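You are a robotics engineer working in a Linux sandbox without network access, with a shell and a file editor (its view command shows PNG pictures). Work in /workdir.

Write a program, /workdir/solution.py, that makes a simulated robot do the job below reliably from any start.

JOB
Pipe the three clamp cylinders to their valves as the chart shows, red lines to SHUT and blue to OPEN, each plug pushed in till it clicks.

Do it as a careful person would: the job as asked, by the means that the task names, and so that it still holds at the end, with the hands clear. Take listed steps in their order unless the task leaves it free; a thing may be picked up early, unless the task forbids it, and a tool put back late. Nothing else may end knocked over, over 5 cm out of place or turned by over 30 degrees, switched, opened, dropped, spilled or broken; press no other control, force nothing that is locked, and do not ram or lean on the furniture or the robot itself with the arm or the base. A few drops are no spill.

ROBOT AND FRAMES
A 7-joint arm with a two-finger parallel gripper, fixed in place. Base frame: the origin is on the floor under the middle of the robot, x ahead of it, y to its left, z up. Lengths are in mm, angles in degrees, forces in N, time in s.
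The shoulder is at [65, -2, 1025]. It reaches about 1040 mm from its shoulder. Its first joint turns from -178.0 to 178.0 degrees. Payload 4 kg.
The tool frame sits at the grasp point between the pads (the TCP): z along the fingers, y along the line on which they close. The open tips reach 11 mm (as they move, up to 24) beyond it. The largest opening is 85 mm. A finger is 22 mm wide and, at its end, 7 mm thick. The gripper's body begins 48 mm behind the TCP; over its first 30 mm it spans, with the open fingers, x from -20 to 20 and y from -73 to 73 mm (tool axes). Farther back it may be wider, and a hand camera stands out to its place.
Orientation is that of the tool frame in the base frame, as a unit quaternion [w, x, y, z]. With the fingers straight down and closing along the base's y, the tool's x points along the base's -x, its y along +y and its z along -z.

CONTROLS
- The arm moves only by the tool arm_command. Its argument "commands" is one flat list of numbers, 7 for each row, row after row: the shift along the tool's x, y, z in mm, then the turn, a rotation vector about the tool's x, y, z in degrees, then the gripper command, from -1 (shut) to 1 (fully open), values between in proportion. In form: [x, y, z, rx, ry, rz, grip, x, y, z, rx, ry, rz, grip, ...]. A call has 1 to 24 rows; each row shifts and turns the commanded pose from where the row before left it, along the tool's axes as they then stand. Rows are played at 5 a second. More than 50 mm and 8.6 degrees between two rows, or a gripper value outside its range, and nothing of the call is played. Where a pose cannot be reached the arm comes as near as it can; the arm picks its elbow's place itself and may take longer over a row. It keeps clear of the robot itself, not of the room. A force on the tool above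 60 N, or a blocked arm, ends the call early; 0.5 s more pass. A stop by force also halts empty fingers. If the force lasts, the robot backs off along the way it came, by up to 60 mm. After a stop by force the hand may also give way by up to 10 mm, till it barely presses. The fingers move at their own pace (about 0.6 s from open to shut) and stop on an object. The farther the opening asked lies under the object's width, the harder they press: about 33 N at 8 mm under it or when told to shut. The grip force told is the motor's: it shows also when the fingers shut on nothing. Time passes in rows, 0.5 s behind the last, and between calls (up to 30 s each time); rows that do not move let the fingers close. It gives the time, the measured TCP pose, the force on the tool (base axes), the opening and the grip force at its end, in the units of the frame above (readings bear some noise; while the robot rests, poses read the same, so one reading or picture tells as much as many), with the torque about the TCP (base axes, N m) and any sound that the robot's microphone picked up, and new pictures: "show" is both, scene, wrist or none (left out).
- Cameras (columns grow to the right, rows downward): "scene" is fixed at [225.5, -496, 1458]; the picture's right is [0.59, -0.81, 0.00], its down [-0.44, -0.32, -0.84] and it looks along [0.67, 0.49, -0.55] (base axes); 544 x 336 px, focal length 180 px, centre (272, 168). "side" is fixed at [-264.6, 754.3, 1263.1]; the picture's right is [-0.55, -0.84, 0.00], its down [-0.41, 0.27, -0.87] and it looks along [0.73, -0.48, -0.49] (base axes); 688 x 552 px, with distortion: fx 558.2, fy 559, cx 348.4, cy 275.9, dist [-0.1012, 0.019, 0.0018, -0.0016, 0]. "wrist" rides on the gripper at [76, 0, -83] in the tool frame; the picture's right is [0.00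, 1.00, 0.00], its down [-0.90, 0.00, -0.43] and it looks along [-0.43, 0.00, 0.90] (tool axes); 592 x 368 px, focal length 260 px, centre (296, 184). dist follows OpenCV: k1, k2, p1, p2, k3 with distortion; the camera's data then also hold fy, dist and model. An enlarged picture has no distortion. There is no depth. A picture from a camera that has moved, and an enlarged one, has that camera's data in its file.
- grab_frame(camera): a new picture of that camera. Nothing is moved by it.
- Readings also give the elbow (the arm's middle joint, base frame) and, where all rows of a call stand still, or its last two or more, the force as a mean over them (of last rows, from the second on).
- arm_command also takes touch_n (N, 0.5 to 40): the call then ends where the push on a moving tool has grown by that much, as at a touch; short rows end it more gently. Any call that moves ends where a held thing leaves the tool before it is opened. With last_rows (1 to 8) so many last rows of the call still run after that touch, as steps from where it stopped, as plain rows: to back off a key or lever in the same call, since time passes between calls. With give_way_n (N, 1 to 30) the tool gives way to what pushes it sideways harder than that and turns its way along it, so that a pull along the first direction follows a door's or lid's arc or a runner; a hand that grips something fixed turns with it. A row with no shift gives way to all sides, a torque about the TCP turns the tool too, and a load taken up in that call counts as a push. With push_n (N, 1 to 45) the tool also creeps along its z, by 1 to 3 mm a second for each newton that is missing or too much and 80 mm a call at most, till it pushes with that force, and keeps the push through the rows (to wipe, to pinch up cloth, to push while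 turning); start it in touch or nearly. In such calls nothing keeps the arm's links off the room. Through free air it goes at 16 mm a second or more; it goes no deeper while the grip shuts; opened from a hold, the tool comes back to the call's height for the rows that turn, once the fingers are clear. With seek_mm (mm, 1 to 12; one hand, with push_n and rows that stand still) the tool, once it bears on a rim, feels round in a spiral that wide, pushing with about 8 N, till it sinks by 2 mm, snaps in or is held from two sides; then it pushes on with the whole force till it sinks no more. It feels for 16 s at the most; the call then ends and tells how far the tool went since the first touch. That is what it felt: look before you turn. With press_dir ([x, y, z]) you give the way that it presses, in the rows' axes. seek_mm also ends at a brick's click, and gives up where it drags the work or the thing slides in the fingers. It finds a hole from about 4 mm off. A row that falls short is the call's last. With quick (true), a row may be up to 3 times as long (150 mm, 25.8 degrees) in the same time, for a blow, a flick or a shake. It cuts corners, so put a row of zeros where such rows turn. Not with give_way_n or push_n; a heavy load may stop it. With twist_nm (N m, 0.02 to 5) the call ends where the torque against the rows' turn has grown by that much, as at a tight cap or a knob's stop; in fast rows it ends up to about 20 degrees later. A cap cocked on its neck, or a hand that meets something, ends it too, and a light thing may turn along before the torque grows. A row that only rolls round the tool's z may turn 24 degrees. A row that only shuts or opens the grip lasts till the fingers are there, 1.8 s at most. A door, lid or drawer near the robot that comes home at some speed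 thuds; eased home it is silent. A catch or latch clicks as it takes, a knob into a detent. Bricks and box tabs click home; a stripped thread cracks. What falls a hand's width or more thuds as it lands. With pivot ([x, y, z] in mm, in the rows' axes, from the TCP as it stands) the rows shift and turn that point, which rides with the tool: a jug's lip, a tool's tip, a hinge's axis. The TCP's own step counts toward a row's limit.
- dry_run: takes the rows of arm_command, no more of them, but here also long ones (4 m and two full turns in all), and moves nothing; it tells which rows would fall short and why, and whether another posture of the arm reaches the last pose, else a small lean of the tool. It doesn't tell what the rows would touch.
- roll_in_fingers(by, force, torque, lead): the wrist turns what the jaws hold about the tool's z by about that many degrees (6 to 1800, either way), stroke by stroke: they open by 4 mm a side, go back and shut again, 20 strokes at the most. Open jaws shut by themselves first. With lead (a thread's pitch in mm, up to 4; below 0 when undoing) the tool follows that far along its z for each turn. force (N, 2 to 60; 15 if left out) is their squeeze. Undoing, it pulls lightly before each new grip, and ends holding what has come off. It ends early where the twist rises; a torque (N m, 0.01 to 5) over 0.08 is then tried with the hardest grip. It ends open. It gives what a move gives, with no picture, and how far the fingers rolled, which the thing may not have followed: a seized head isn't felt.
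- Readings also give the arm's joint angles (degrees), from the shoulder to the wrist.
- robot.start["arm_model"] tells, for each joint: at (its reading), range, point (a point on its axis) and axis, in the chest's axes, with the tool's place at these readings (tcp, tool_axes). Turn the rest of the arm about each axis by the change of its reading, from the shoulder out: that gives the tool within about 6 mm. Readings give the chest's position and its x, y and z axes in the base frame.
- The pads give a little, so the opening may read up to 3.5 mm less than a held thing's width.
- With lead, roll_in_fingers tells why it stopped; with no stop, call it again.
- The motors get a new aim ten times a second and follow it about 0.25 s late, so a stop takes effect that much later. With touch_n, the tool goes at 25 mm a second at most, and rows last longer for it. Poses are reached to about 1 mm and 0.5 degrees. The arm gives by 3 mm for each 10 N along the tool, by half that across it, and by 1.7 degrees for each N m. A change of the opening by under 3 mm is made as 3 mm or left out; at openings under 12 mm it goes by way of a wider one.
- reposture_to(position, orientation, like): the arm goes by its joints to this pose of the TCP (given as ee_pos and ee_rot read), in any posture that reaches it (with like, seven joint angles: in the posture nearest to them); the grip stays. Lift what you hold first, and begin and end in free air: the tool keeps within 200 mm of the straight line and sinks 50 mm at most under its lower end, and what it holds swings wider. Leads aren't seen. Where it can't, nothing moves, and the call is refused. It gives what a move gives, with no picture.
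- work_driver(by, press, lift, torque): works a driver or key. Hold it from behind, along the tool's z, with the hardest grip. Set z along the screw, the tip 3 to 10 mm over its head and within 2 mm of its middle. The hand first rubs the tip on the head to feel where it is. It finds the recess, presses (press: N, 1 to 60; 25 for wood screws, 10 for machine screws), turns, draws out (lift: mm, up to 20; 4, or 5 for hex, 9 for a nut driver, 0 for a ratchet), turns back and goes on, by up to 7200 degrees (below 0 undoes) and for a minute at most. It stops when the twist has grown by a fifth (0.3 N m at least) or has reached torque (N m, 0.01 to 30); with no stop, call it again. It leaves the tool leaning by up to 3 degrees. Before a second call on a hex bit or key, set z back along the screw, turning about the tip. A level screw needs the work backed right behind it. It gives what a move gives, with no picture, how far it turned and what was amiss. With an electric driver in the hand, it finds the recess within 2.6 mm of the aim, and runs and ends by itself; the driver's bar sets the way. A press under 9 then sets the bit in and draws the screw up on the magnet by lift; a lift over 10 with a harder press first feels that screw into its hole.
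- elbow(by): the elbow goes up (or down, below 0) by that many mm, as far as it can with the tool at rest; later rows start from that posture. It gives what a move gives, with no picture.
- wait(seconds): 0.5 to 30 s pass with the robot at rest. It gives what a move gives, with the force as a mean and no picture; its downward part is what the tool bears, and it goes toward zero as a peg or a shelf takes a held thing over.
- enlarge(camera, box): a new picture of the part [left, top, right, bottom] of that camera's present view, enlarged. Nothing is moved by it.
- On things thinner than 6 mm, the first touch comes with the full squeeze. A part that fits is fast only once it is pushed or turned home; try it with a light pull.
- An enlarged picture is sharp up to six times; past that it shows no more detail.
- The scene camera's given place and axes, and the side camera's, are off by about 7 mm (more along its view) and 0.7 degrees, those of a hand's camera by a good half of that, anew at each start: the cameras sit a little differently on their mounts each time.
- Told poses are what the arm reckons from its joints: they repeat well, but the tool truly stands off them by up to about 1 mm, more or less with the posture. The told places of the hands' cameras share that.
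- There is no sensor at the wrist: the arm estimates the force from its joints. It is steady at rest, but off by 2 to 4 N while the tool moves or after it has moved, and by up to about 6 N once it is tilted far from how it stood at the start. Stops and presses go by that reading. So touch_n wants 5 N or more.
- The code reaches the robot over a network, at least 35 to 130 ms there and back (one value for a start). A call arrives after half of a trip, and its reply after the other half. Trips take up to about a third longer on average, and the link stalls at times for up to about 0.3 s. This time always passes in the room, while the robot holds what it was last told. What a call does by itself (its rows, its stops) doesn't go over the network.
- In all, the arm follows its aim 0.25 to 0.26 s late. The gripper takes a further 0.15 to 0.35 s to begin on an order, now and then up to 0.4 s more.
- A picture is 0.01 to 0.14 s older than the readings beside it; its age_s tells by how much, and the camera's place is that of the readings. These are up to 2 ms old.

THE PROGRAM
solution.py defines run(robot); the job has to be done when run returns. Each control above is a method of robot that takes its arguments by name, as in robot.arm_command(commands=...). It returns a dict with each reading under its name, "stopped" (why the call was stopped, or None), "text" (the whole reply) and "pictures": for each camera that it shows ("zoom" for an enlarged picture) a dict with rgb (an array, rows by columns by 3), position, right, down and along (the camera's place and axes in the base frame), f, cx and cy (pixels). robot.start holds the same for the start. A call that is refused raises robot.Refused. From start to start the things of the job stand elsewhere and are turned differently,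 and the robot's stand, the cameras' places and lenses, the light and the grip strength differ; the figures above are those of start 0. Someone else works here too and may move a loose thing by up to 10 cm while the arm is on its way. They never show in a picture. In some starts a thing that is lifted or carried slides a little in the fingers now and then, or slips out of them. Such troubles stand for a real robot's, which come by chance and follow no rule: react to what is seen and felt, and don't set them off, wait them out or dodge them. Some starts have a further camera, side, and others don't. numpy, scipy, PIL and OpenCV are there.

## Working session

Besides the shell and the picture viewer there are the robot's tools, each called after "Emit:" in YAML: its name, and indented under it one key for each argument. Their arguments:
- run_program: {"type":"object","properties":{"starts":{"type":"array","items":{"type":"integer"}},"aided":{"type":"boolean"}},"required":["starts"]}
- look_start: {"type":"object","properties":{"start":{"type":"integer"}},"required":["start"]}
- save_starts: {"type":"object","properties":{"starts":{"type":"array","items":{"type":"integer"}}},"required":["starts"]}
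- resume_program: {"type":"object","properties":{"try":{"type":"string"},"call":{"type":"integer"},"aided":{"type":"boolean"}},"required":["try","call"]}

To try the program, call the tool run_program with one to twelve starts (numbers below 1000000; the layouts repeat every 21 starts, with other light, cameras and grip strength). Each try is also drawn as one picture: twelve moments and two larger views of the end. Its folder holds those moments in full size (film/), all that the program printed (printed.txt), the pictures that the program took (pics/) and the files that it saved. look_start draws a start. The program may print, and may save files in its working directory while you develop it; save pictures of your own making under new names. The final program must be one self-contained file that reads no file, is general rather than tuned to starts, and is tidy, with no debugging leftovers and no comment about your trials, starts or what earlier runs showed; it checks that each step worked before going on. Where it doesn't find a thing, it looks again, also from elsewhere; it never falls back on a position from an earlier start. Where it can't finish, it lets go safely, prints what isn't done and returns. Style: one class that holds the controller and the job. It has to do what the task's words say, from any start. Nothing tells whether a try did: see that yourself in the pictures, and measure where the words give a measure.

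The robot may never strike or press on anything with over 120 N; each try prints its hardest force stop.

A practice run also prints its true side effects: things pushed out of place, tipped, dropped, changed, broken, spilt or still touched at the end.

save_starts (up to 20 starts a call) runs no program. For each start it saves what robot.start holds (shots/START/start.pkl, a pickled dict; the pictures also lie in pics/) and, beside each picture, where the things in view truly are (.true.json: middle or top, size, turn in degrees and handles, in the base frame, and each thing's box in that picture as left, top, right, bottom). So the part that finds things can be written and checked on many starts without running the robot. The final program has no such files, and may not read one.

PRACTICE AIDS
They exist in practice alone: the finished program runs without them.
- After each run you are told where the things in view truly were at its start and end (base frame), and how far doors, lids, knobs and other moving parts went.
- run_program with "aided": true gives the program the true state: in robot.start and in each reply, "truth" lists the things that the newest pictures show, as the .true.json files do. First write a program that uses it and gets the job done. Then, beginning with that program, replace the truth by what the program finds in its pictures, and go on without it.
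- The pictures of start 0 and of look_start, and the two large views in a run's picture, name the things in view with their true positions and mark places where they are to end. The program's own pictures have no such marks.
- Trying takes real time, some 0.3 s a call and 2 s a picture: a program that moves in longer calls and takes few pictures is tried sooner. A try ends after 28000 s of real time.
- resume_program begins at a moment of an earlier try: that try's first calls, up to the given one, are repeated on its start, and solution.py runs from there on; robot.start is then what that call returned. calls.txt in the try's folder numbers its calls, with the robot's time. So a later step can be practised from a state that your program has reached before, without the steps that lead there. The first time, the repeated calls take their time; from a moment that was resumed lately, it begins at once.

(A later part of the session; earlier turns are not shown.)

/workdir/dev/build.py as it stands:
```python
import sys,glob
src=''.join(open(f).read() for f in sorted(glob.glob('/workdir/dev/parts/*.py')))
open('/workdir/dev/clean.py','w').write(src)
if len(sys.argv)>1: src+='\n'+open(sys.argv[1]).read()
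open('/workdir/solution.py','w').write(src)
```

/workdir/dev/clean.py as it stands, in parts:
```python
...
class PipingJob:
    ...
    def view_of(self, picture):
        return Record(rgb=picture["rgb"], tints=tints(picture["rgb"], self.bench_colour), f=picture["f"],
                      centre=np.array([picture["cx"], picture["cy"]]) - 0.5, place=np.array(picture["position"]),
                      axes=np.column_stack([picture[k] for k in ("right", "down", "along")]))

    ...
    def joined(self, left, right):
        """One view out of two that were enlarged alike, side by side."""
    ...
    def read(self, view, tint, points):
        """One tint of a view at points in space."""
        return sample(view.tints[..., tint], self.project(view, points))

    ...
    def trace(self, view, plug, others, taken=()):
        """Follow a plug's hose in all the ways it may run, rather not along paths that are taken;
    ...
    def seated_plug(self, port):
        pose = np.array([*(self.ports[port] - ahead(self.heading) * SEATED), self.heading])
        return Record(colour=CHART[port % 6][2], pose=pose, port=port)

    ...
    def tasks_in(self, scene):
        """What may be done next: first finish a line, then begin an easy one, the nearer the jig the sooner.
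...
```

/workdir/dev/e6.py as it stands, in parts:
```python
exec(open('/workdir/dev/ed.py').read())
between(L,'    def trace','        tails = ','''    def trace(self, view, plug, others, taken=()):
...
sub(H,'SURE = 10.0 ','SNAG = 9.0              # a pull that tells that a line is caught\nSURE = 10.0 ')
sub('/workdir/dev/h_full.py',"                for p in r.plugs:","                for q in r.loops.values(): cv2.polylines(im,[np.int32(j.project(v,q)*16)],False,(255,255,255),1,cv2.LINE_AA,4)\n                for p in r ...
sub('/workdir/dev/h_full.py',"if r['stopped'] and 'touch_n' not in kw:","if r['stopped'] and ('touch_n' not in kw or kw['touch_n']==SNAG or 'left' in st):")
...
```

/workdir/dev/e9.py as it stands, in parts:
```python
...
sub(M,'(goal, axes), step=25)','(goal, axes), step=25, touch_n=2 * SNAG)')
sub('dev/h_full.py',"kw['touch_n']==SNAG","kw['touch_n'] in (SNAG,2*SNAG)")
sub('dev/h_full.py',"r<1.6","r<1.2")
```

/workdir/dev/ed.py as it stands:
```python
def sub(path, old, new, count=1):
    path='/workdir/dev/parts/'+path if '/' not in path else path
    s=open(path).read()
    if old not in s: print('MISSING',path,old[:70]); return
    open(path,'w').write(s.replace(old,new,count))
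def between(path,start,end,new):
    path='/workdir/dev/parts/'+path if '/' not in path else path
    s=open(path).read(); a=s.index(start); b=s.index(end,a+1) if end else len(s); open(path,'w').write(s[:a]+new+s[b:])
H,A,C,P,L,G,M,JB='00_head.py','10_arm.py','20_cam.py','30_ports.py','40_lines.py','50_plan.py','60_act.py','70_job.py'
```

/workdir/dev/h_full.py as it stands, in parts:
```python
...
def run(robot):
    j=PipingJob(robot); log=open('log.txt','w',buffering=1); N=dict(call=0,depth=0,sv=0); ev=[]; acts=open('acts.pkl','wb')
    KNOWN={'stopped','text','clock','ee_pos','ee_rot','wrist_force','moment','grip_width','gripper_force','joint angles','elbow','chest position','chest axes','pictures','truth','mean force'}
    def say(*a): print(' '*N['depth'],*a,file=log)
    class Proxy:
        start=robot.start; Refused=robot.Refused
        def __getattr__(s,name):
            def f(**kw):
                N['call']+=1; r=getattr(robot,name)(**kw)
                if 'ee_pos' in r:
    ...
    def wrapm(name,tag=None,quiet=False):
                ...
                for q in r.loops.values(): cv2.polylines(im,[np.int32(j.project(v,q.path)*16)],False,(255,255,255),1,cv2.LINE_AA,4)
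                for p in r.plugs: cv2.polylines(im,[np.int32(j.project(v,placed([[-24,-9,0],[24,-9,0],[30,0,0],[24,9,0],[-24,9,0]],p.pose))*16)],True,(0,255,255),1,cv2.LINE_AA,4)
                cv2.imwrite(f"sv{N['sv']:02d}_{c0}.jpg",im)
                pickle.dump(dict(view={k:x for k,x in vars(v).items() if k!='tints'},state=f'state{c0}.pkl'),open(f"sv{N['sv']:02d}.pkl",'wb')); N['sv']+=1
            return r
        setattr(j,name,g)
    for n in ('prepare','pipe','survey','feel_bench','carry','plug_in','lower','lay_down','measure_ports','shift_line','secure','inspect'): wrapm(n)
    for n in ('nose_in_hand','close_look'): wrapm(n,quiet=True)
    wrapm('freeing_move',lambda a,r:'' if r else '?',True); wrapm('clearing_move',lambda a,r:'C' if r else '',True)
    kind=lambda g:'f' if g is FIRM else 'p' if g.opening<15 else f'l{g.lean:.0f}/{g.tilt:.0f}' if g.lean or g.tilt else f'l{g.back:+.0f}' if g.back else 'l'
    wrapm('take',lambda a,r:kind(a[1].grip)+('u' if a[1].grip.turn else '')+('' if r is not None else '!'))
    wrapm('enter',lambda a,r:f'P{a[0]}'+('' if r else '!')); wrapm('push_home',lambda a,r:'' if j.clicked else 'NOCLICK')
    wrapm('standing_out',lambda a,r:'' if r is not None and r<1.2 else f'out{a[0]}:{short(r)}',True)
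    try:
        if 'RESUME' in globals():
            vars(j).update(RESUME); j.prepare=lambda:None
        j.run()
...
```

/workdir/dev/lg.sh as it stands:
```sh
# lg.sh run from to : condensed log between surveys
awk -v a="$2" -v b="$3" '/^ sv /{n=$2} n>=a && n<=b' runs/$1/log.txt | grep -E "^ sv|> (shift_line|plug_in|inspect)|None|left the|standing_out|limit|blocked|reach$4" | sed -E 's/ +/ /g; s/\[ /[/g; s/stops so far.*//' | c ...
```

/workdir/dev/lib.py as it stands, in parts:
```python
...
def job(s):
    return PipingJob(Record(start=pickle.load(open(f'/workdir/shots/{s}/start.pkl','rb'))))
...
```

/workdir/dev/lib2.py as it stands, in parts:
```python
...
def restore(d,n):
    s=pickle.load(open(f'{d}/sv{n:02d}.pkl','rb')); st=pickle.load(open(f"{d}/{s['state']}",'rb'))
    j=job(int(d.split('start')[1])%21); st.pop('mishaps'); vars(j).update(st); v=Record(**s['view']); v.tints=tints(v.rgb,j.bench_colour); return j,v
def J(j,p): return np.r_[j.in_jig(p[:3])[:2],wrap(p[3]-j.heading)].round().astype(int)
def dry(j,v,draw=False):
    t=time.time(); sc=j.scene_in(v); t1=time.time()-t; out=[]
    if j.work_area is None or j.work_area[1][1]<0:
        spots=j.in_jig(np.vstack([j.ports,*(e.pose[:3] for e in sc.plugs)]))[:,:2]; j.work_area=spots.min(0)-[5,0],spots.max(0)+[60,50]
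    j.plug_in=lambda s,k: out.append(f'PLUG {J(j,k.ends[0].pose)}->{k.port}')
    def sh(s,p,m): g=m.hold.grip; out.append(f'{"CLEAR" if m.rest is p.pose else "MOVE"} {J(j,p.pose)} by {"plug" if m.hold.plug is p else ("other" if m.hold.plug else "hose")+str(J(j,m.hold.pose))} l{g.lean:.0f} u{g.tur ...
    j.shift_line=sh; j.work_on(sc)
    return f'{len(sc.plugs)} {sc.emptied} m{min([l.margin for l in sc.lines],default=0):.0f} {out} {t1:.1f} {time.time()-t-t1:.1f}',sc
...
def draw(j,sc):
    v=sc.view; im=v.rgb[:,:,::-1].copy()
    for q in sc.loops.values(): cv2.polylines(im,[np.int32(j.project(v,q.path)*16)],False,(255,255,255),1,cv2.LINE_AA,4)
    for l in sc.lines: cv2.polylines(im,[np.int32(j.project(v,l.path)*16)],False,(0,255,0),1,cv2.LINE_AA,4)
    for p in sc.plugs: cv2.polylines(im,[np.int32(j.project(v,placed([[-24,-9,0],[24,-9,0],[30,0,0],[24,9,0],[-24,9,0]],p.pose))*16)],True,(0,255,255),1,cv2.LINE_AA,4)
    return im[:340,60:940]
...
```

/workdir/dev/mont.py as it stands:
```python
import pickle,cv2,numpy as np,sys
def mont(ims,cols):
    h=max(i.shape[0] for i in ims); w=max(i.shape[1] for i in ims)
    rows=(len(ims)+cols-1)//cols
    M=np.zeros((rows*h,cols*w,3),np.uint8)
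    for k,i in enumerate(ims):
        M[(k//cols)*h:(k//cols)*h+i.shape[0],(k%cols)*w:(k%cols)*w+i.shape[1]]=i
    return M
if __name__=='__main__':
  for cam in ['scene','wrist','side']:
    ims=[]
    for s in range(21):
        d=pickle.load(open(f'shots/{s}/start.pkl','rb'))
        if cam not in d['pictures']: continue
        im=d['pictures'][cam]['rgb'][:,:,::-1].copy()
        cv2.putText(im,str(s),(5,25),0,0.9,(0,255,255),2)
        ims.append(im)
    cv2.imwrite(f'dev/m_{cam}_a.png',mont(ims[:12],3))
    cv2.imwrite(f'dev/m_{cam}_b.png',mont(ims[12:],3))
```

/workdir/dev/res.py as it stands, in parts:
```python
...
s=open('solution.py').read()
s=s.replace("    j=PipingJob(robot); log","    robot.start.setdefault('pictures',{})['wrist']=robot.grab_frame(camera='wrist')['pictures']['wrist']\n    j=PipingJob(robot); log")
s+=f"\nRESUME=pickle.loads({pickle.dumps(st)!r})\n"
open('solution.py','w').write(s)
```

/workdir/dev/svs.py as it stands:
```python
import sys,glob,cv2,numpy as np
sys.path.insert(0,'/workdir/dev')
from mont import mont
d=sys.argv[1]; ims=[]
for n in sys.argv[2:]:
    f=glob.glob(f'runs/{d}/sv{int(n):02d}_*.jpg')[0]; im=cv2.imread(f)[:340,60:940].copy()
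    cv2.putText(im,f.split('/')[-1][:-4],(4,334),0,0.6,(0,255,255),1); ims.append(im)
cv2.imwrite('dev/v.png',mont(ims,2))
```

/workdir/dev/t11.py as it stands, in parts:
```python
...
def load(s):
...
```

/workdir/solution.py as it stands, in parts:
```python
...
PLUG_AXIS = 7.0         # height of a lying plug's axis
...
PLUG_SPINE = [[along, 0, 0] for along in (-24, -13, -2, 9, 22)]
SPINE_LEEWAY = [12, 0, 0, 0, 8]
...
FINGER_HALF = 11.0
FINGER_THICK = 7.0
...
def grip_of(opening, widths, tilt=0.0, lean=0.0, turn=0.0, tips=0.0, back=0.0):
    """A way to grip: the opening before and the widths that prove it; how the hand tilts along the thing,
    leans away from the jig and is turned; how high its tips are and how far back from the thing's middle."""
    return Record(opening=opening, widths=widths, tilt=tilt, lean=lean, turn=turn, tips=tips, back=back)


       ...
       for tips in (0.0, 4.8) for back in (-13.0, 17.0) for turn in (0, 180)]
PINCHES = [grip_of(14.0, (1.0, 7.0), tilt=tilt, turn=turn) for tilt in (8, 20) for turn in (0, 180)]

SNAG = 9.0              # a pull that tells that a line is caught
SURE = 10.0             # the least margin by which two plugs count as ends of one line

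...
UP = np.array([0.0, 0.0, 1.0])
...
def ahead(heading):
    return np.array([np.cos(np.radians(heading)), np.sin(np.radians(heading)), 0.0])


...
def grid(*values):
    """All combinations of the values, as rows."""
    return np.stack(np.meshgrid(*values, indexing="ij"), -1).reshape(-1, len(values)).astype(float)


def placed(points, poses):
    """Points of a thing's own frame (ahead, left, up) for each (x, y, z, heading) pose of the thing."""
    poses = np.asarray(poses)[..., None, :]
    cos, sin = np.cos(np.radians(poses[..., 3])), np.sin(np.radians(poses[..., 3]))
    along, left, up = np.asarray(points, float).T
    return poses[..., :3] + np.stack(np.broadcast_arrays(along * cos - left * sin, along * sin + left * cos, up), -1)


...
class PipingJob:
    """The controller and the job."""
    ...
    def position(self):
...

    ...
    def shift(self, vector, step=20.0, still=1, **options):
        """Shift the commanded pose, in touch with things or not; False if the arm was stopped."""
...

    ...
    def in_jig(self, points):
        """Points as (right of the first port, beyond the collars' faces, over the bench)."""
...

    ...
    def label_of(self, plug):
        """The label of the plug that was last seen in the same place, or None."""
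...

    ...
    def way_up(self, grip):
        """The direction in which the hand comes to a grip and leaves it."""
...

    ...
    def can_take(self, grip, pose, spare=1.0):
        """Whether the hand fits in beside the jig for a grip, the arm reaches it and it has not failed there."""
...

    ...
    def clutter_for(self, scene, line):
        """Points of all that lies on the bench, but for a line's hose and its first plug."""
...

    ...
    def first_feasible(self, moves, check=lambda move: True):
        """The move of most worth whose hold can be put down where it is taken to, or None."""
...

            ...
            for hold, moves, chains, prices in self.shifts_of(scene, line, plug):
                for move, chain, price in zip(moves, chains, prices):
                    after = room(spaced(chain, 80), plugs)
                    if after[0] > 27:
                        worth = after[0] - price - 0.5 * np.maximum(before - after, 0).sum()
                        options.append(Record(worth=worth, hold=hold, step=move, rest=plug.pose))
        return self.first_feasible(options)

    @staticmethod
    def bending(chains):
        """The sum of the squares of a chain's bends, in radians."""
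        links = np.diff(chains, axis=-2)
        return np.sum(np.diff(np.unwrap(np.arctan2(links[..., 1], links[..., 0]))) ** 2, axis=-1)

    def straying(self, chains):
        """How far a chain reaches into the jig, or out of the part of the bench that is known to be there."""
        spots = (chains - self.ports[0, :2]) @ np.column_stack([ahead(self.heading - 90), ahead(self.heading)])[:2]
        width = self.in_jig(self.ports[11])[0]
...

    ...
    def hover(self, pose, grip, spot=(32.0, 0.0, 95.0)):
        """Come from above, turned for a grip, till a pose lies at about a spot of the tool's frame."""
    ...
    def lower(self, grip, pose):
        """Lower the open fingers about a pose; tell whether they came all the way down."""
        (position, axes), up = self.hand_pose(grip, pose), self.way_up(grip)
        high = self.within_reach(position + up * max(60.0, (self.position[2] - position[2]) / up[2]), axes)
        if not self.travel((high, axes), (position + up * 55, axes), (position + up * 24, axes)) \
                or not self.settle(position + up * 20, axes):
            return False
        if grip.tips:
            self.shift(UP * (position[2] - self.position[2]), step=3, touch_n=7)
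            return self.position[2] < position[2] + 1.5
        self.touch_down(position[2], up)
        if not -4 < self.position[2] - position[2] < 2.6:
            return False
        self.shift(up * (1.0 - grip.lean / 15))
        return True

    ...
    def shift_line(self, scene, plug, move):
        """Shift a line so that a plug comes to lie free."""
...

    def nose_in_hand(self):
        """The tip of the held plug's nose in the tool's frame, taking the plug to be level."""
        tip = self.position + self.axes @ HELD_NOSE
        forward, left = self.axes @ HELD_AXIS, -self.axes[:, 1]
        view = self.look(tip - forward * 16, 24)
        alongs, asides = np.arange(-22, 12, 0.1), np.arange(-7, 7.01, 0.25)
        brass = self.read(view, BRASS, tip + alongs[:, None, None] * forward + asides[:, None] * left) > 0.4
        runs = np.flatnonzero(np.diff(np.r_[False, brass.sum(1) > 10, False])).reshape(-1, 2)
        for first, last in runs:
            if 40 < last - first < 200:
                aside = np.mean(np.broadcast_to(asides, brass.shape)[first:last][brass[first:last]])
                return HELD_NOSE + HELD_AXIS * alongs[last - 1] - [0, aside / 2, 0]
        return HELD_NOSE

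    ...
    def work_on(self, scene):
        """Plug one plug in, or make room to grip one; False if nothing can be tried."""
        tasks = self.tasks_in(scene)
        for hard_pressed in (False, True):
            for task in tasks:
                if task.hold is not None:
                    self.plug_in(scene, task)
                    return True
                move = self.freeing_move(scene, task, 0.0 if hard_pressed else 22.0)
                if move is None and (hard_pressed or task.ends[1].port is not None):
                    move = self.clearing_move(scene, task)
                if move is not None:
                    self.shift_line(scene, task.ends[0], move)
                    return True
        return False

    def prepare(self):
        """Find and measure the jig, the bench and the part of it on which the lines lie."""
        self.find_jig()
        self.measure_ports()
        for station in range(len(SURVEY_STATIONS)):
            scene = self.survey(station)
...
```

View /workdir/dev/v.png

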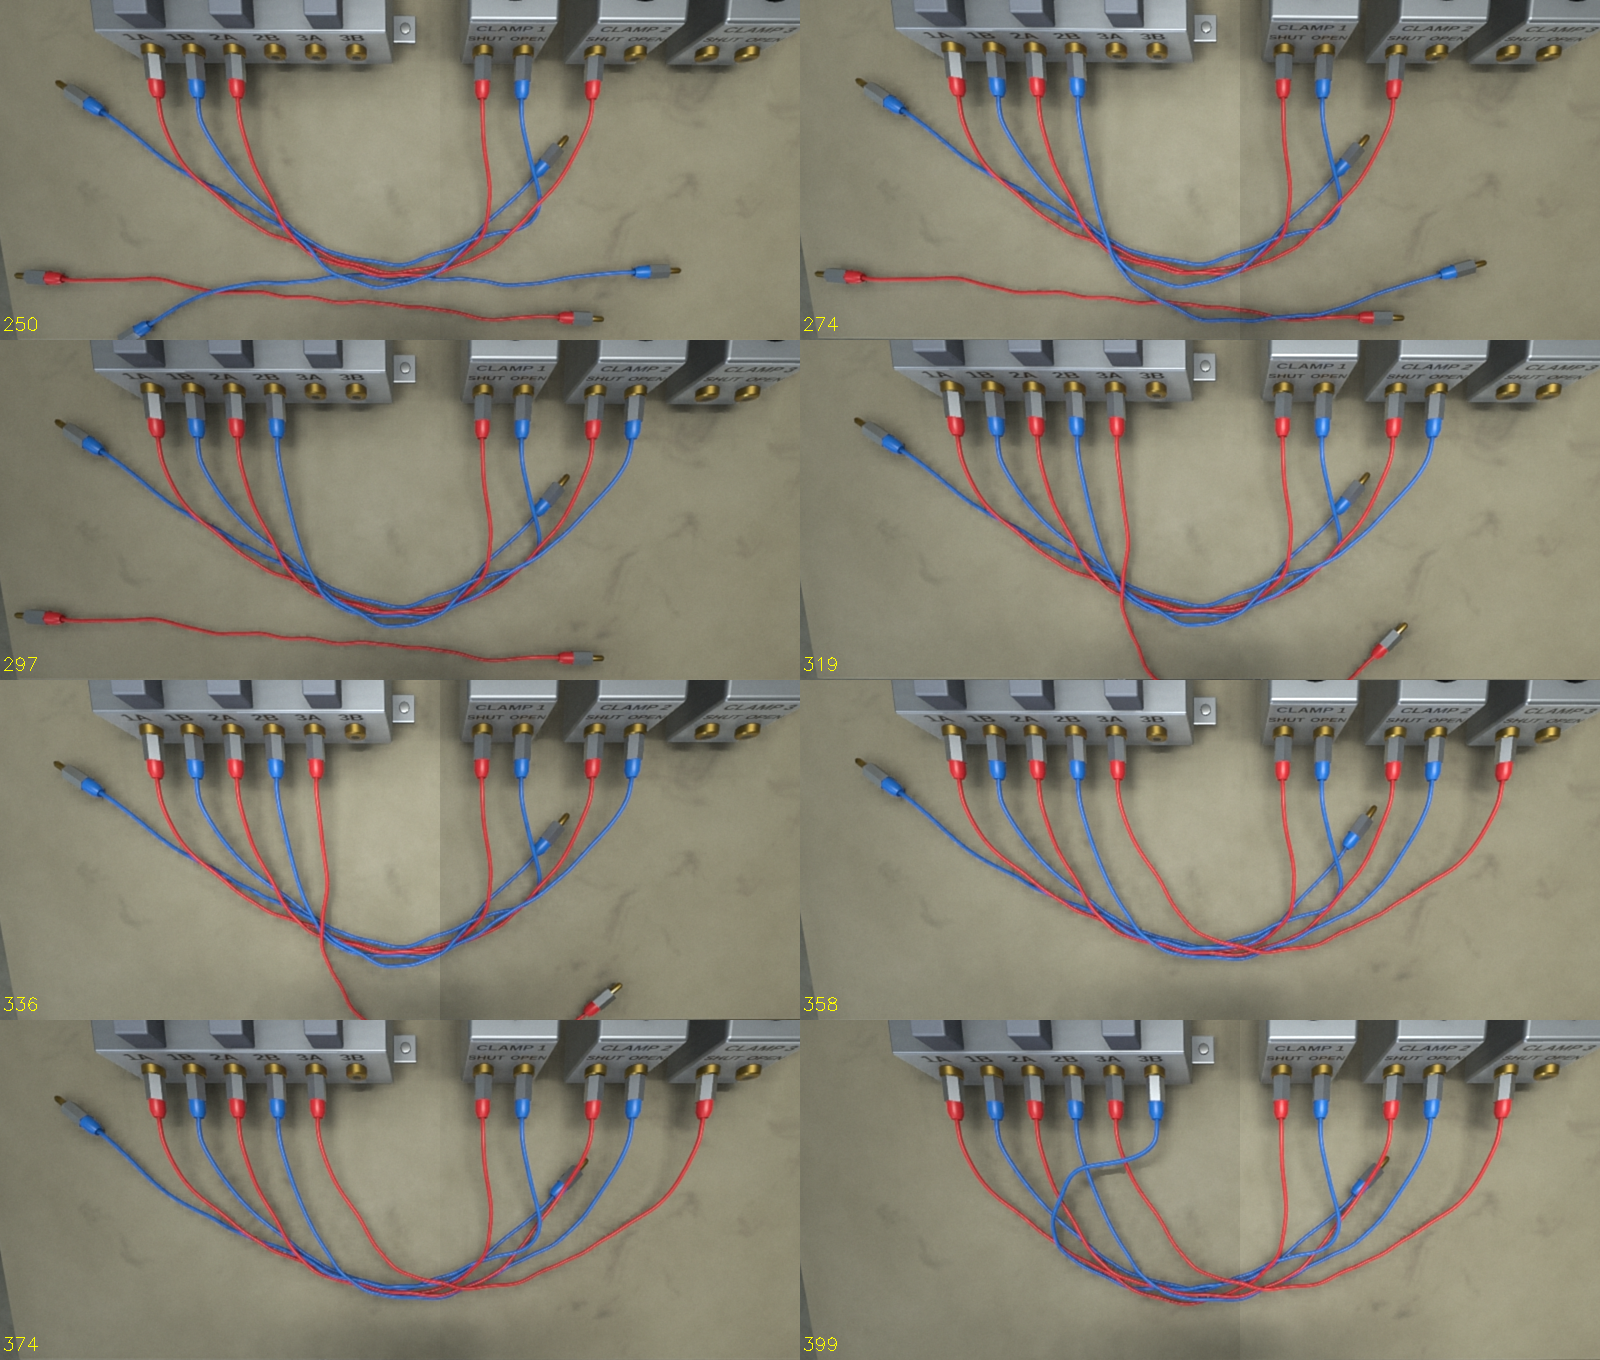

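```bash
cd /workdir && cat dev/lib.py && cat runs/028_start40/pics/358_zoom.json && ls runs/029_start40/state* | tail -2 && sed -n 316,336p runs/028_start40/calls.txt | tr '\n' ';' && cat > dev/t40.py <<'E'
exec(open('dev/lib2.py').read())
def pic(d,n):
    m=json.load(open(f'{d}/pics/{n:03d}_zoom.json')); m={k:np.array(v) if isinstance(v,list) else v for k,v in m.items()}
    m['rgb']=cv2.imread(f'{d}/pics/{n:03d}_zoom.png')[:,:,::-1].copy(); return m
st=pickle.load(open(max(glob.glob('runs/029_start40/state*.pkl'),key=lambda f:int(f.split('state')[1][:-4])),'rb'))
ims=[]
for n,pl in ((250,[0,1,2,6,7,8]),(358,[0,1,2,3,4,6,7,8,9,10]),(374,[0,1,2,3,4,6,7,8,9,10]),(399,list(range(11)))):
    j=job(40%21); vars(j).update(st); j.mishaps=[]; j.given_up=[]; j.plugged=set(pl)
    v=j.joined(j.view_of(pic('runs/028_start40',n)),j.view_of(pic('runs/028_start40',n+1)))
    t,sc=dry(j,v); print(n,t); ims.append(draw(j,sc))
    for k in j.tasks_in(sc): print('   ',J(j,k.ends[0].pose),k.port,k.hold is not None,round(k.price))
cv2.imwrite('dev/v.png',mont(ims,2))
E
python3 dev/t40.py
```

```text
import sys,pickle,time,json,glob,os; sys.path.insert(0,'/workdir/dev')
from mont import mont
os.system('python3 /workdir/dev/build.py >/dev/null') if False else None
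exec(''.join(open(f).read() for f in sorted(glob.glob('/workdir/dev/parts/*.py'))))
np.set_printoptions(suppress=True,precision=1,linewidth=200)
def pic(path):
    d=json.load(open(path[:-4]+'.json')); d={k:(np.array(v) if isinstance(v,list) else v) for k,v in d.items()}
    d['rgb']=cv2.imread(path)[:,:,::-1].copy(); return d
def job(s):
    return PipingJob(Record(start=pickle.load(open(f'/workdir/shots/{s}/start.pkl','rb'))))
def tshow(t): return (t[...,[1,2,0]]*255).astype(np.uint8)
{"position": [371.8, 218.9, 1196.1], "right": [0.7078, -0.7065, -0.0007], "down": [-0.695, -0.6965, 0.1782], "along": [-0.1263, -0.1256, -0.984], "f": 431.4, "cx": 490.7, "cy": 305.0, "age_s": 0.034}runs/029_start40/state81.pkl
runs/029_start40/state97.pkl
316 620.3 s reposture_to;317 620.4 s enlarge;318 620.4 s enlarge;319 624.5 s arm_command;320 624.5 s enlarge;321 625.9 s arm_command;322 626.8 s arm_command;323 629.0 s arm_command;324 630.3 s arm_command;325 631.4 s arm_command;326 633.3 s arm_command;327 635.3 s arm_command;328 636.6 s arm_command;329 638.0 s arm_command;330 639.5 s arm_command;331 641.5 s arm_command;332 641.5 s enlarge;333 641.5 s enlarge;334 646.4 s arm_command;335 646.5 s enlarge;336 648.0 s arm_command;250 6 [] m26 ['MOVE [366 -77 -39] by plug l0 u0 b0 to [ 415 -108  -39] rest [ 418 -109  -50] w35'] 1.2 0.4
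    [366 -77 -39] 9 False 224
    [ 484 -193  -87] 9 True 241
    [-164 -201   86] 4 True 248
    [ 406 -243  -91] 10 True 282
    [ -75 -264  121] 3 True 323
    [-96 -24  55] 3 True 328
358 2 [] m152 ['MOVE [375 -68 -35] by plug l0 u0 b0 to [ 412 -171  -15] rest [ 427 -178  -58] w24'] 1.0 0.5
    [375 -68 -35] 11 False 270
    [-98 -22  51] 5 True 413
374 2 [] m152 ['PLUG [-99 -21  49]->5'] 0.9 0.4
    [384 -81 -45] 11 False 272
    [-99 -21  49] 5 True 613
399 1 [] m149 [] 0.9 0.1
    [387 -79 -46] 11 False -864
```

```bash
cd /workdir && cat > dev/e13.py <<'E'
exec(open('/workdir/dev/ed.py').read())
sub(H,'''PINCHES = [grip_of(14.0, (1.0, 7.0), tilt=tilt, turn=turn) for tilt in (8, 20) for turn in (0, 180)]
''','''PINCHES = [grip_of(14.0, (1.0, 7.0), tilt=tilt, turn=turn) for tilt in (8, 20) for turn in (0, 180)]
# A plug that offers no hold is pushed along the bench with the shut fingers.
SWEEPS = [grip_of(0.0, None, tips=tips, lean=lean, turn=turn) for tips, lean in ((4.8, 0), (2, 21)) for turn in (0, 180)]
''')
sub(G,'''    @staticmethod
    def bending(chains):''','''    def sweeping_move(self, scene, task):
        """The push from a bare spot beside a plug that takes it best out from among the hoses, or None."""
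        plug, options = task.ends[0], []
        crowd = cKDTree(self.clutter_for(scene, task)[:, :2])
        fingertips = grid(np.linspace(-FINGER_HALF, FINGER_HALF, 5), [-FINGER_THICK, 0, FINGER_THICK], [0])
        limit = self.straying(placed(PLUG_SPINE, plug.pose)[:, :2]) + 8
        for side, skew, before, length in grid([90, -90], range(-30, 31, 15), range(19, 50, 5), [20, 30, 42, 56, 72]):
            way = np.r_[ahead(plug.pose[3] + side + skew), 0]
            start, rest = plug.pose - way * before + [0, 0, 0, skew], plug.pose + way * length
            spine = placed(PLUG_SPINE, rest)[:, :2]
            bare = crowd.query(placed(fingertips, start)[:, :2])[0].min()
            room = np.min(crowd.query(spine)[0] + SPINE_LEEWAY)
            worth = min(room, 31) + 2 * min(bare, 5) - 0.1 * (before + length + abs(skew)) \\
                - 0.1 * max(0.0, self.in_jig(rest[:3])[1] + 120)
            if self.straying(spine) < limit:
                options += [Record(worth=worth - grip.lean / 4, hold=Record(grip=grip, pose=start), rest=rest,
                                   step=way * (before + length - FINGER_THICK - PLUG_AXIS)) for grip in SWEEPS]
        return self.first_feasible(options, lambda move: self.can_take(move.hold.grip, move.hold.pose))

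    @staticmethod
    def bending(chains):''')
sub(M,'''            self.shift(UP * (position[2] - self.position[2]), step=3, touch_n=7)
            return self.position[2] < position[2] + 1.5''','''            self.shift(up * (position[2] - self.position[2]) / up[2], step=3, touch_n=7)
            return self.position[2] < position[2] + 1.5''')
sub(M,'''    def nose_in_hand(self):''','''    def sweep(self, plug, move):
        """Set the shut fingers down beside a plug and push it along the bench; no push is made twice."""
        grip, start = move.hold.grip, move.hold.pose
        self.mishaps += [(start, kind) for kind in SWEEPS]
        if self.hover(start, grip):
            if self.lower(grip, start):
                self.shift(move.step[:3], step=5, touch_n=SNAG)
                self.labels.append((Record(colour=plug.colour, pose=move.rest), self.label_of(plug)))
            self.shift(self.way_up(grip) * 45)

    def nose_in_hand(self):''')
sub(JB,'''                    self.shift_line(scene, task.ends[0], move)
                    return True
        return False
''','''                    self.shift_line(scene, task.ends[0], move)
                    return True
        for task in tasks:
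            move = self.sweeping_move(scene, task)
            if move is not None:
                self.sweep(task.ends[0], move)
                return True
        return False
''')
sub('/workdir/dev/lib2.py',"j.shift_line=sh;","j.sweep=lambda p,m: out.append(f'SWEEP {J(j,p.pose)} from {J(j,m.hold.pose)} l{m.hold.grip.lean} u{m.hold.grip.turn} rest {J(j,m.rest)} w{m.worth:.0f}'); j.shift_line=sh;")
sub('/workdir/dev/h_full.py',"    wrapm('freeing_move'","    wrapm('sweep',lambda a,r:'SWEEP')\n    wrapm('freeing_move'")
E
python3 dev/e13.py && python3 dev/t40.py | tail -2 && cat > dev/res2.py <<'E'
# res2.py state_run_dir plugged-list : harness resumed with the calibration of another try of the same start
import sys,pickle,subprocess,glob
st=pickle.load(open(max(glob.glob(f'runs/{sys.argv[1]}/state*.pkl'),key=lambda f:int(f.split('state')[1][:-4])),'rb')); st['mishaps']=[]; st['given_up']=[]
st['plugged']=set(eval(sys.argv[2])); st['latched']=set(st['plugged'])
subprocess.run(['python3','dev/build.py','dev/h_full.py'])
s=open('solution.py').read()
s=s.replace("    j=PipingJob(robot); log","    robot.start.setdefault('pictures',{})['wrist']=robot.grab_frame(camera='wrist')['pictures']['wrist']\n    j=PipingJob(robot); log")
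s+=f"\nRESUME=pickle.loads({pickle.dumps(st)!r})\n"
open('solution.py','w').write(s)
E
python3 dev/res2.py 029_start40 'range(11)'
```

```text
399 1 [] m149 ['SWEEP [387 -79 -46] from [370 -70 -31] l0 u0 rest [ 435 -108  -46] w17'] 0.9 0.1
    [387 -79 -46] 11 False -864
```

Emit:
resume_program:
  try: "028_start40"
  call: 355
  aided: true

```text
start 40: the program ran to its end; ended at 1272 s after 357 calls; force stops 0; side effects: none; picture: runs/030_start40/film.png
truly, at the start (base frame, mm): red air line middle [231.0, 250.0, 743.0]; red air plug middle [45.0, 466.0, 747.0], turned 41.0 degrees; red air plug middle [417.0, 33.0, 747.0], turned 41.0 degrees; red air line middle [335.0, 233.0, 743.0]; red air plug middle [125.0, 426.0, 747.0], turned 47.0 degrees; red air plug middle [545.0, 40.0, 747.0], turned 47.0 degrees; red air line middle [423.0, 236.0, 743.0]; red air plug middle [220.0, 436.0, 747.0], turned 45.0 degrees; red air plug middle [626.0, 36.0, 747.0], turned 45.0 degrees; blue air line middle [297.0, 207.0, 744.0]; blue air plug middle [63.0, 358.0, 747.0], turned 76.0 degrees; blue air plug middle [506.0, 14.0, 747.0], turned 47.0 degrees; blue air line middle [394.0, 331.0, 743.0]; blue air plug middle [209.0, 544.0, 747.0], turned 48.0 degrees; blue air plug middle [607.0, 153.0, 747.0], turned 62.0 degrees; blue air line middle [501.0, 241.0, 744.0]
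truly, at the end (base frame, mm): red air line middle [437.0, 172.0, 756.0]; red air plug middle [397.0, 384.0, 780.0], turned -44.0 degrees; red air plug middle [643.0, 138.0, 780.0], turned 135.0 degrees; red air line middle [367.0, 243.0, 754.0]; red air plug middle [345.0, 435.0, 780.0], turned -45.0 degrees; red air plug middle [572.0, 208.0, 780.0], turned 136.0 degrees; red air line middle [305.0, 292.0, 755.0]; red air plug middle [295.0, 486.0, 780.0], turned -45.0 degrees; red air plug middle [501.0, 279.0, 780.0], turned 136.0 degrees; blue air line middle [388.0, 234.0, 756.0]; blue air plug middle [371.0, 409.0, 780.0], turned -45.0 degrees; blue air plug middle [597.0, 183.0, 780.0], turned 135.0 degrees; blue air line middle [449.0, 179.0, 762.0]; blue air plug middle [422.0, 358.0, 780.0], turned -45.0 degrees; blue air plug middle [668.0, 112.0, 780.0], turned 134.0 degrees; blue air line middle [347.0, 259.0, 756.0]
? p <row 8: F> out3:None f P3! f P3! ? l f P3 p l! lu! l-13! l-13u! l+17! l+17u! ? C p p l f P11
```

```bash
cd /workdir && bash dev/lg.sh 030_start40 0 99 | grep -v "standing_out" | grep -v inspect | head -70; sed -n 1,40p runs/030_start40/log.txt | cut -c1-200; python3 dev/svs.py 030_start40 0 1 2 3 4 5 6 7
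```

```text
 < freeing_move task B[387 -79 -47]s1.07->11 p-869 22.0 None
 < clearing_move task B[387 -79 -47]s1.07->11 p-869 None
 > shift_line B[387 -79 -47]s1.07 move g(t8 l0 u0 o14 b0)@[131 -142 -151] to [52 -128 -131] rest [365 -95 -66] w-8 (#3)
 > plug_in task B[-24 -110 95]s1.11->3 p-926 (#32)
 > plug_in task B[-21 -108 103]s1.09->3 p-925 (#78)
 < freeing_move task B[338 -104 -39]s1.22->11 p-849 22.0 None
 < clearing_move task B[338 -104 -39]s1.22->11 p-849 None
 > shift_line B[-16 -104 79]s1.36 move g(t0 l0 u0 o23 b0)@[-16 -104 79] to [-35 -121 79] rest [-37 -118 73] w32 (#121)
 > plug_in task B[-26 -122 86]s1.39->3 p-918 (#136)
 > shift_line B[338 -104 -39]s1.20 move g(t8 l0 u0 o14 b0)@[241 -209 -56] to [96 -170 -36] rest [231 -131 -86] w12 (#159)
 > shift_line B[247 -165 -79]s1.39 move g(t0 l0 u0 o23 b0)@[247 -165 -79] to [260 -222 -79] rest [260 -222 -81] w41 (#176)
 > shift_line B[249 -165 -79]s1.36 move g(t0 l0 u180 o23 b0)@[249 -165 -79] to [262 -222 -79] rest [262 -222 -81] w41 (#188)
 > shift_line B[250 -165 -77]s1.40 move g(t0 l0 u0 o20 b-13)@[250 -165 -77] to [263 -221 -77] rest [263 -222 -79] w41 (#201)
 > shift_line B[250 -165 -77]s1.42 move g(t0 l0 u180 o20 b-13)@[250 -165 -77] to [263 -222 -77] rest [263 -222 -79] w41 (#212)
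 > shift_line B[250 -166 -75]s1.37 move g(t0 l0 u0 o20 b17)@[250 -166 -75] to [263 -223 -75] rest [263 -223 -78] w41 (#223)
 > shift_line B[250 -166 -77]s1.43 move g(t0 l0 u180 o20 b17)@[250 -166 -77] to [263 -222 -77] rest [263 -222 -79] w41 (#236)
 < freeing_move task B[252 -165 -77]s1.41->11 p-864 22.0 None
 > shift_line B[252 -165 -77]s1.41 move g(t8 l0 u0 o14 b0)@[140 -143 79] to [133 -104 79] rest [252 -165 -77] w33 (#247)
 > shift_line B[253 -167 -73]s1.28 move g(t8 l0 u0 o14 b0)@[73 -228 -94] to [203 -153 -74] rest [387 -136 -61] w12 (#263)
 > shift_line B[375 -159 -89]s1.57 move g(t0 l0 u0 o23 b0)@[375 -159 -89] to [388 -215 -89] rest [389 -216 -91] w36 (#281)
 > plug_in task B[390 -213 -101]s1.55->11 p-927 (#296)
 > pipe (#0)
  > survey 0 (#0)
   #1 4  [ 245.1 -198.1  352.2] F [-1.  0.  1.] w 85.3 t 694 J 0 -4 67 17  
  < survey 
  sv 0 emptied []
    line B[387 -79 -47]s1.07 B[180 -10   0]p5 m145 L485
  < freeing_move  task B[387 -79 -47]s1.07->11 p-869 22.0 None
  < clearing_move  task B[387 -79 -47]s1.07->11 p-869 None
  < freeing_move  task B[387 -79 -47]s1.07->11 p-869 0.0 move g(t8 l0 u0 o14 b0)@[ 131 -142 -151] to [  52 -128 -131] rest [365 -95 -66] w-8
  > shift_line  B[387 -79 -47]s1.07 move g(t8 l0 u0 o14 b0)@[ 131 -142 -151] to [  52 -128 -131] rest [365 -95 -66] w-8 (#3)
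   > take  g(t8 l0 u0 o14 b0)@[ 131 -142 -151] (#3)
    #4 24  [ 109.5 -103.2   91.7] F [-1.  0.  0.] w 13.7 t 701 J 1 2 51 -163  
    #5 1  [ 109.5 -102.9   92.1] F [-1.  0.  0.] w 13.7 t 702 J 1 2 51 -163  
     #6 truth [108.7 -10.3  39.4] -45.0 90 in tool [-87.6 -44.7  41. ]
    < close_look  g(t8 l0 u0 o14 b0)@[ 131 -142 -151] [ 135 -139 -151]
    > lower g(t8 l0 u0 o14 b0) [ 135 -139 -151] (#6)
     #7 5  [ 134.  -136.8   49.3] F [-1. -1.  1.] w 13.7 t 704 J 5 0 40 -158  
     #8 2  [ 133.8 -136.5   44.7] F [-1. -0.  0.] w 13.7 t 705 J 5 0 40 -159  
     #9 13 6 [ 133.7 -135.9   25.3] F [-1. -0.  2.] w 13.7 t 707 J 8 -3 37 -156 row 11: F 
     #10 2  [ 133.7 -135.9   26.2] F [-1.  0.  1.] w 13.7 t 708 J 8 -3 37 -156  
    < lower True
    #11 1  [ 133.6 -135.8   26.3] F [-1.  0.  1.] w 2.1 t 709 J 8 -3 37 -156  
   < take [ 135 -139 -151]
   > lay_down g(t8 l0 u0 o14 b0) [  57 -125 -131] (#11)
    #12 2  [ 133.7 -136.6   44.4] F [-2. -1.  0.] w 2.1 t 710 J 8 -3 40 -156  
    #13 8 9.0 [  58.7 -118.3   41.3] F [ 4.  3. -0.] w 2.3 t 715 J 5 2 42 -151 row 8: F 
    #14 6 7 [  58.9 -116.8   28.7] F [3. 3. 2.] w 2.3 t 716 J 5 1 40 -151  
    #15 1  [  60.3 -116.4   29.6] F [1. 1. 1.] w 14.1 t 718 J 5 1 40 -151  
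    #16 4  [  58.6 -117.9   71.3] F [ 3.  2. -1.] w 14.5 t 720 J 6 1 46 -151  
  #17 5  [  63.  -117.6  156.8] F [-2. -5. -2.] w 14.1 t 722 J 6 1 62 -150  heard: pop
  > survey 0 (#17)
   #18 19  [ 241.  -202.1  362.8] F [-1. -1.  1.] w 85.3 t 726 J 25 2 67 10  
   #19 repo  [ 245.5 -197.8  352. ] F [-1. -1.  1.] w 85.3 t 728 J 0 -4 67 17  
  < survey 
  sv 1 emptied [3]
    line B[ -24 -110   94]s1.08 B[431 -68 -38]s0.00 m0 L530
    line B[ 337 -108  -58]s1.26 B[180 -10   0]p5 m36 L535
  > inspect 3 (#21)
   #22 12  [106.5 -31.  109.2] F [-1. -1.  0.] w 22.9 t 732 J -6 13 26 -21  
   > secure 3 (#22)
```

View /workdir/dev/v.png

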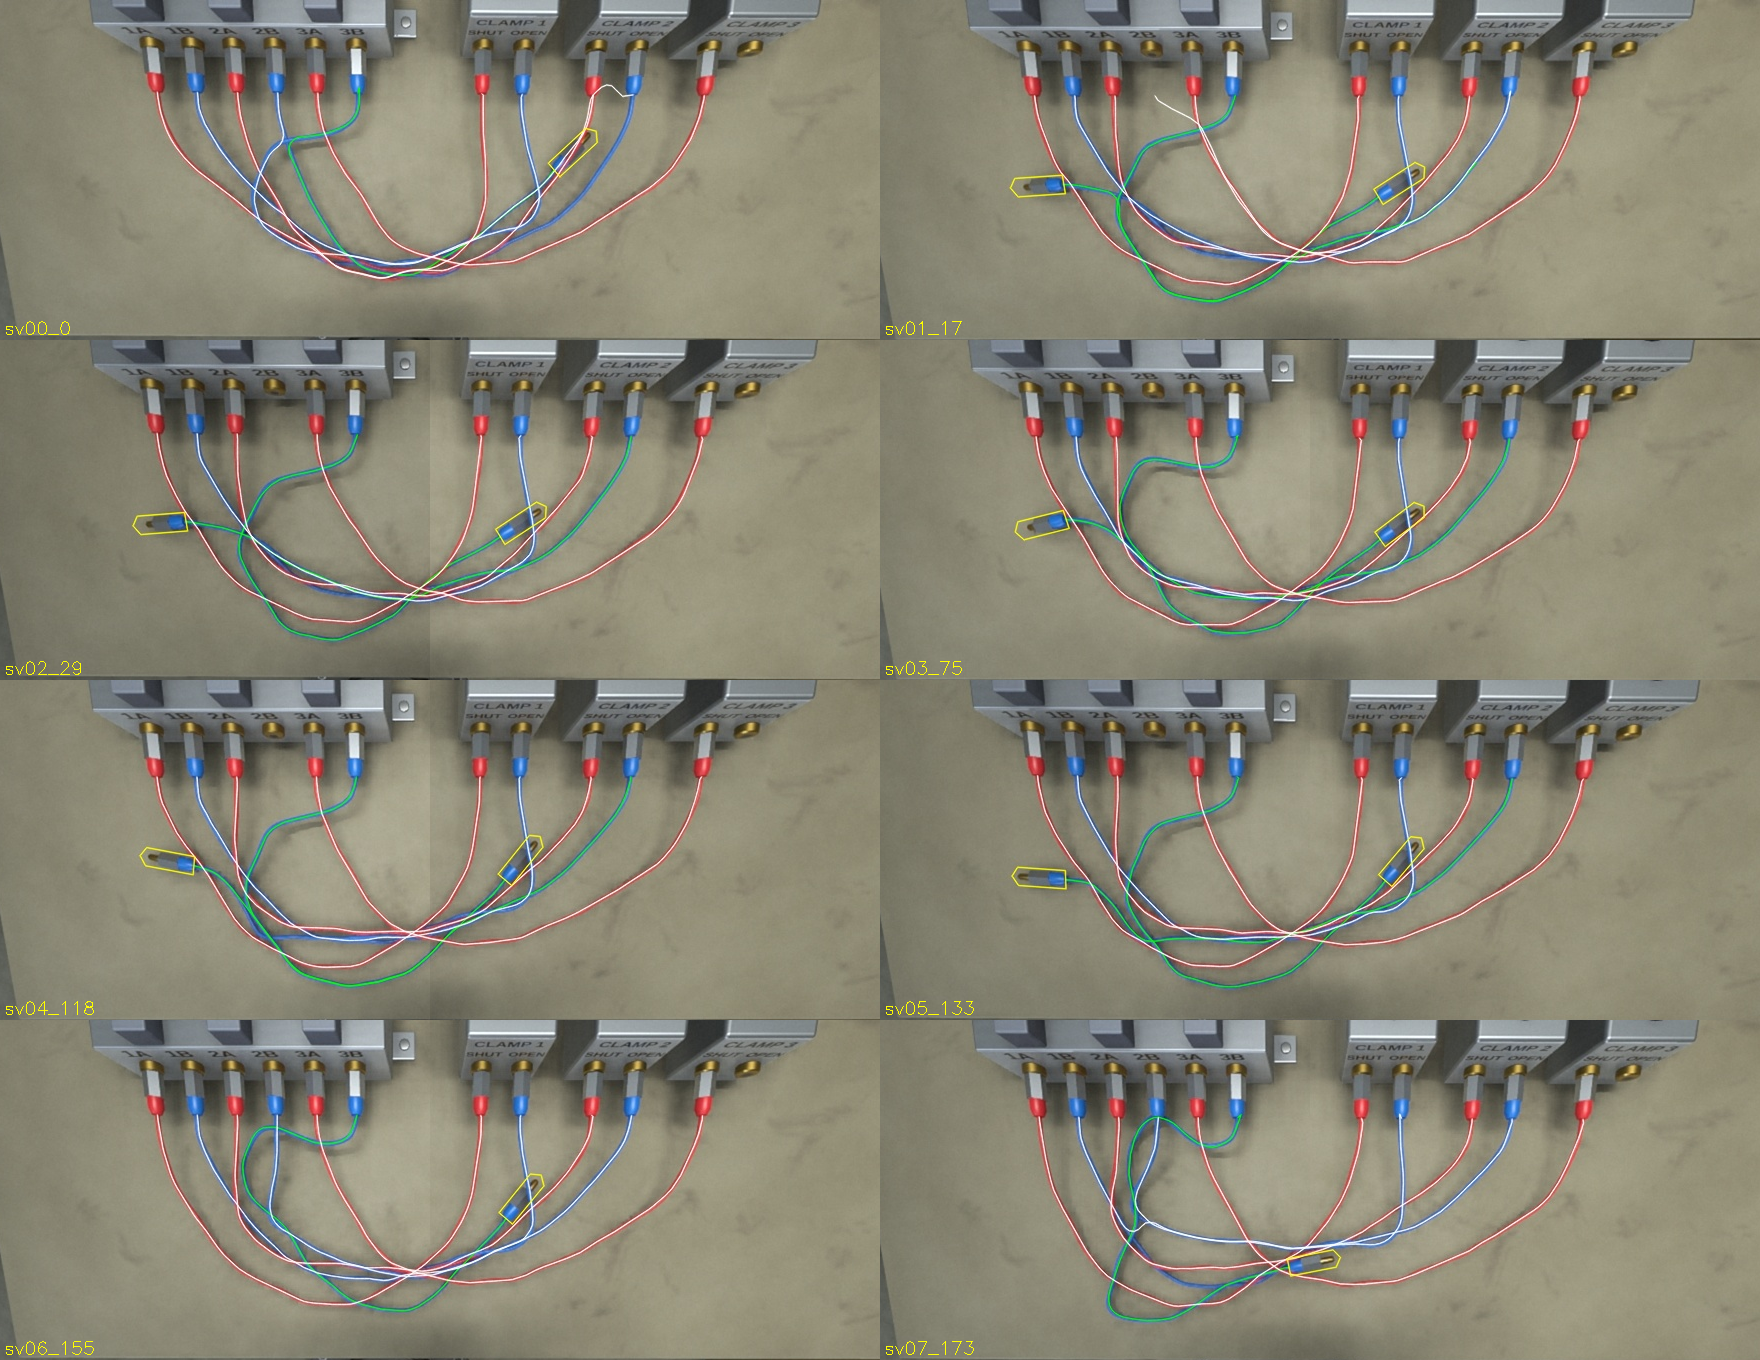

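```bash
cd /workdir && cat > dev/t41.py <<'E'
exec(open('dev/lib2.py').read())
j,v=restore('runs/030_start40',0)
for pair in range(5):
    a,b=j.seated_plug(pair),j.seated_plug(pair+6)
    r=[j.trace(v,a,[b])[0],j.trace(v,b,[a])[0]]
    print(pair,[(round(c,1),round(np.linalg.norm(np.diff(p,axis=0),axis=1).sum())) for c,p in r])
# how often does the direction matter in the logged runs
import random; random.seed(1)
F=[f for f in glob.glob('runs/027_*/sv1[0-9].pkl')]; random.shuffle(F); D=[]
for f in F[:30]:
    j,v=restore(os.path.dirname(f),int(f[-6:-4]))
    for pair in range(6):
        if {pair,pair+6}<=j.plugged:
            a,b=j.seated_plug(pair),j.seated_plug(pair+6)
            r=[j.trace(v,a,[b])[0],j.trace(v,b,[a])[0]]
            D.append((r[0][0],r[1][0],np.linalg.norm(np.diff(r[0][1],axis=0),axis=1).sum(),cKDTree(r[0][1]).query(r[1][1])[0].max()))
D=np.array(D); print(len(D),np.percentile(D,[5,50,90,99],axis=0)); print(D[D[:,3]>12])
E
python3 dev/t41.py
```

```text
0 [(np.float64(13.0), 551), (np.float64(12.9), 549)]
1 [(np.float64(17.9), 548), (np.float64(17.8), 549)]
2 [(np.float64(17.1), 554), (np.float64(15.4), 553)]
3 [(np.float64(83.8), 605), (np.float64(18.6), 543)]
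4 [(np.float64(6.2), 553), (np.float64(5.9), 553)]
115 [[  5.7   5.6 532.8   1.7]
 [ 12.5  12.6 548.2   2.6]
 [ 20.9  20.2 553.5   6.7]
 [ 30.4  26.6 559.6  45.1]]
[[ 26.3  17.1 533.3  22.1]
 [ 12.8   7.5 517.7  46. ]
 [ 20.5  13.8 550.5  39.9]
 [ 25.9  12.1 556.9  21.1]
 [ 25.2  13.2 550.3  20.4]
 [ 21.8  15.2 587.4  35.6]
 [ 17.   18.4 551.   24.8]
 [ 15.3  15.5 534.3  14.1]
 [ 66.4  18.5 460.9  63.3]]
```

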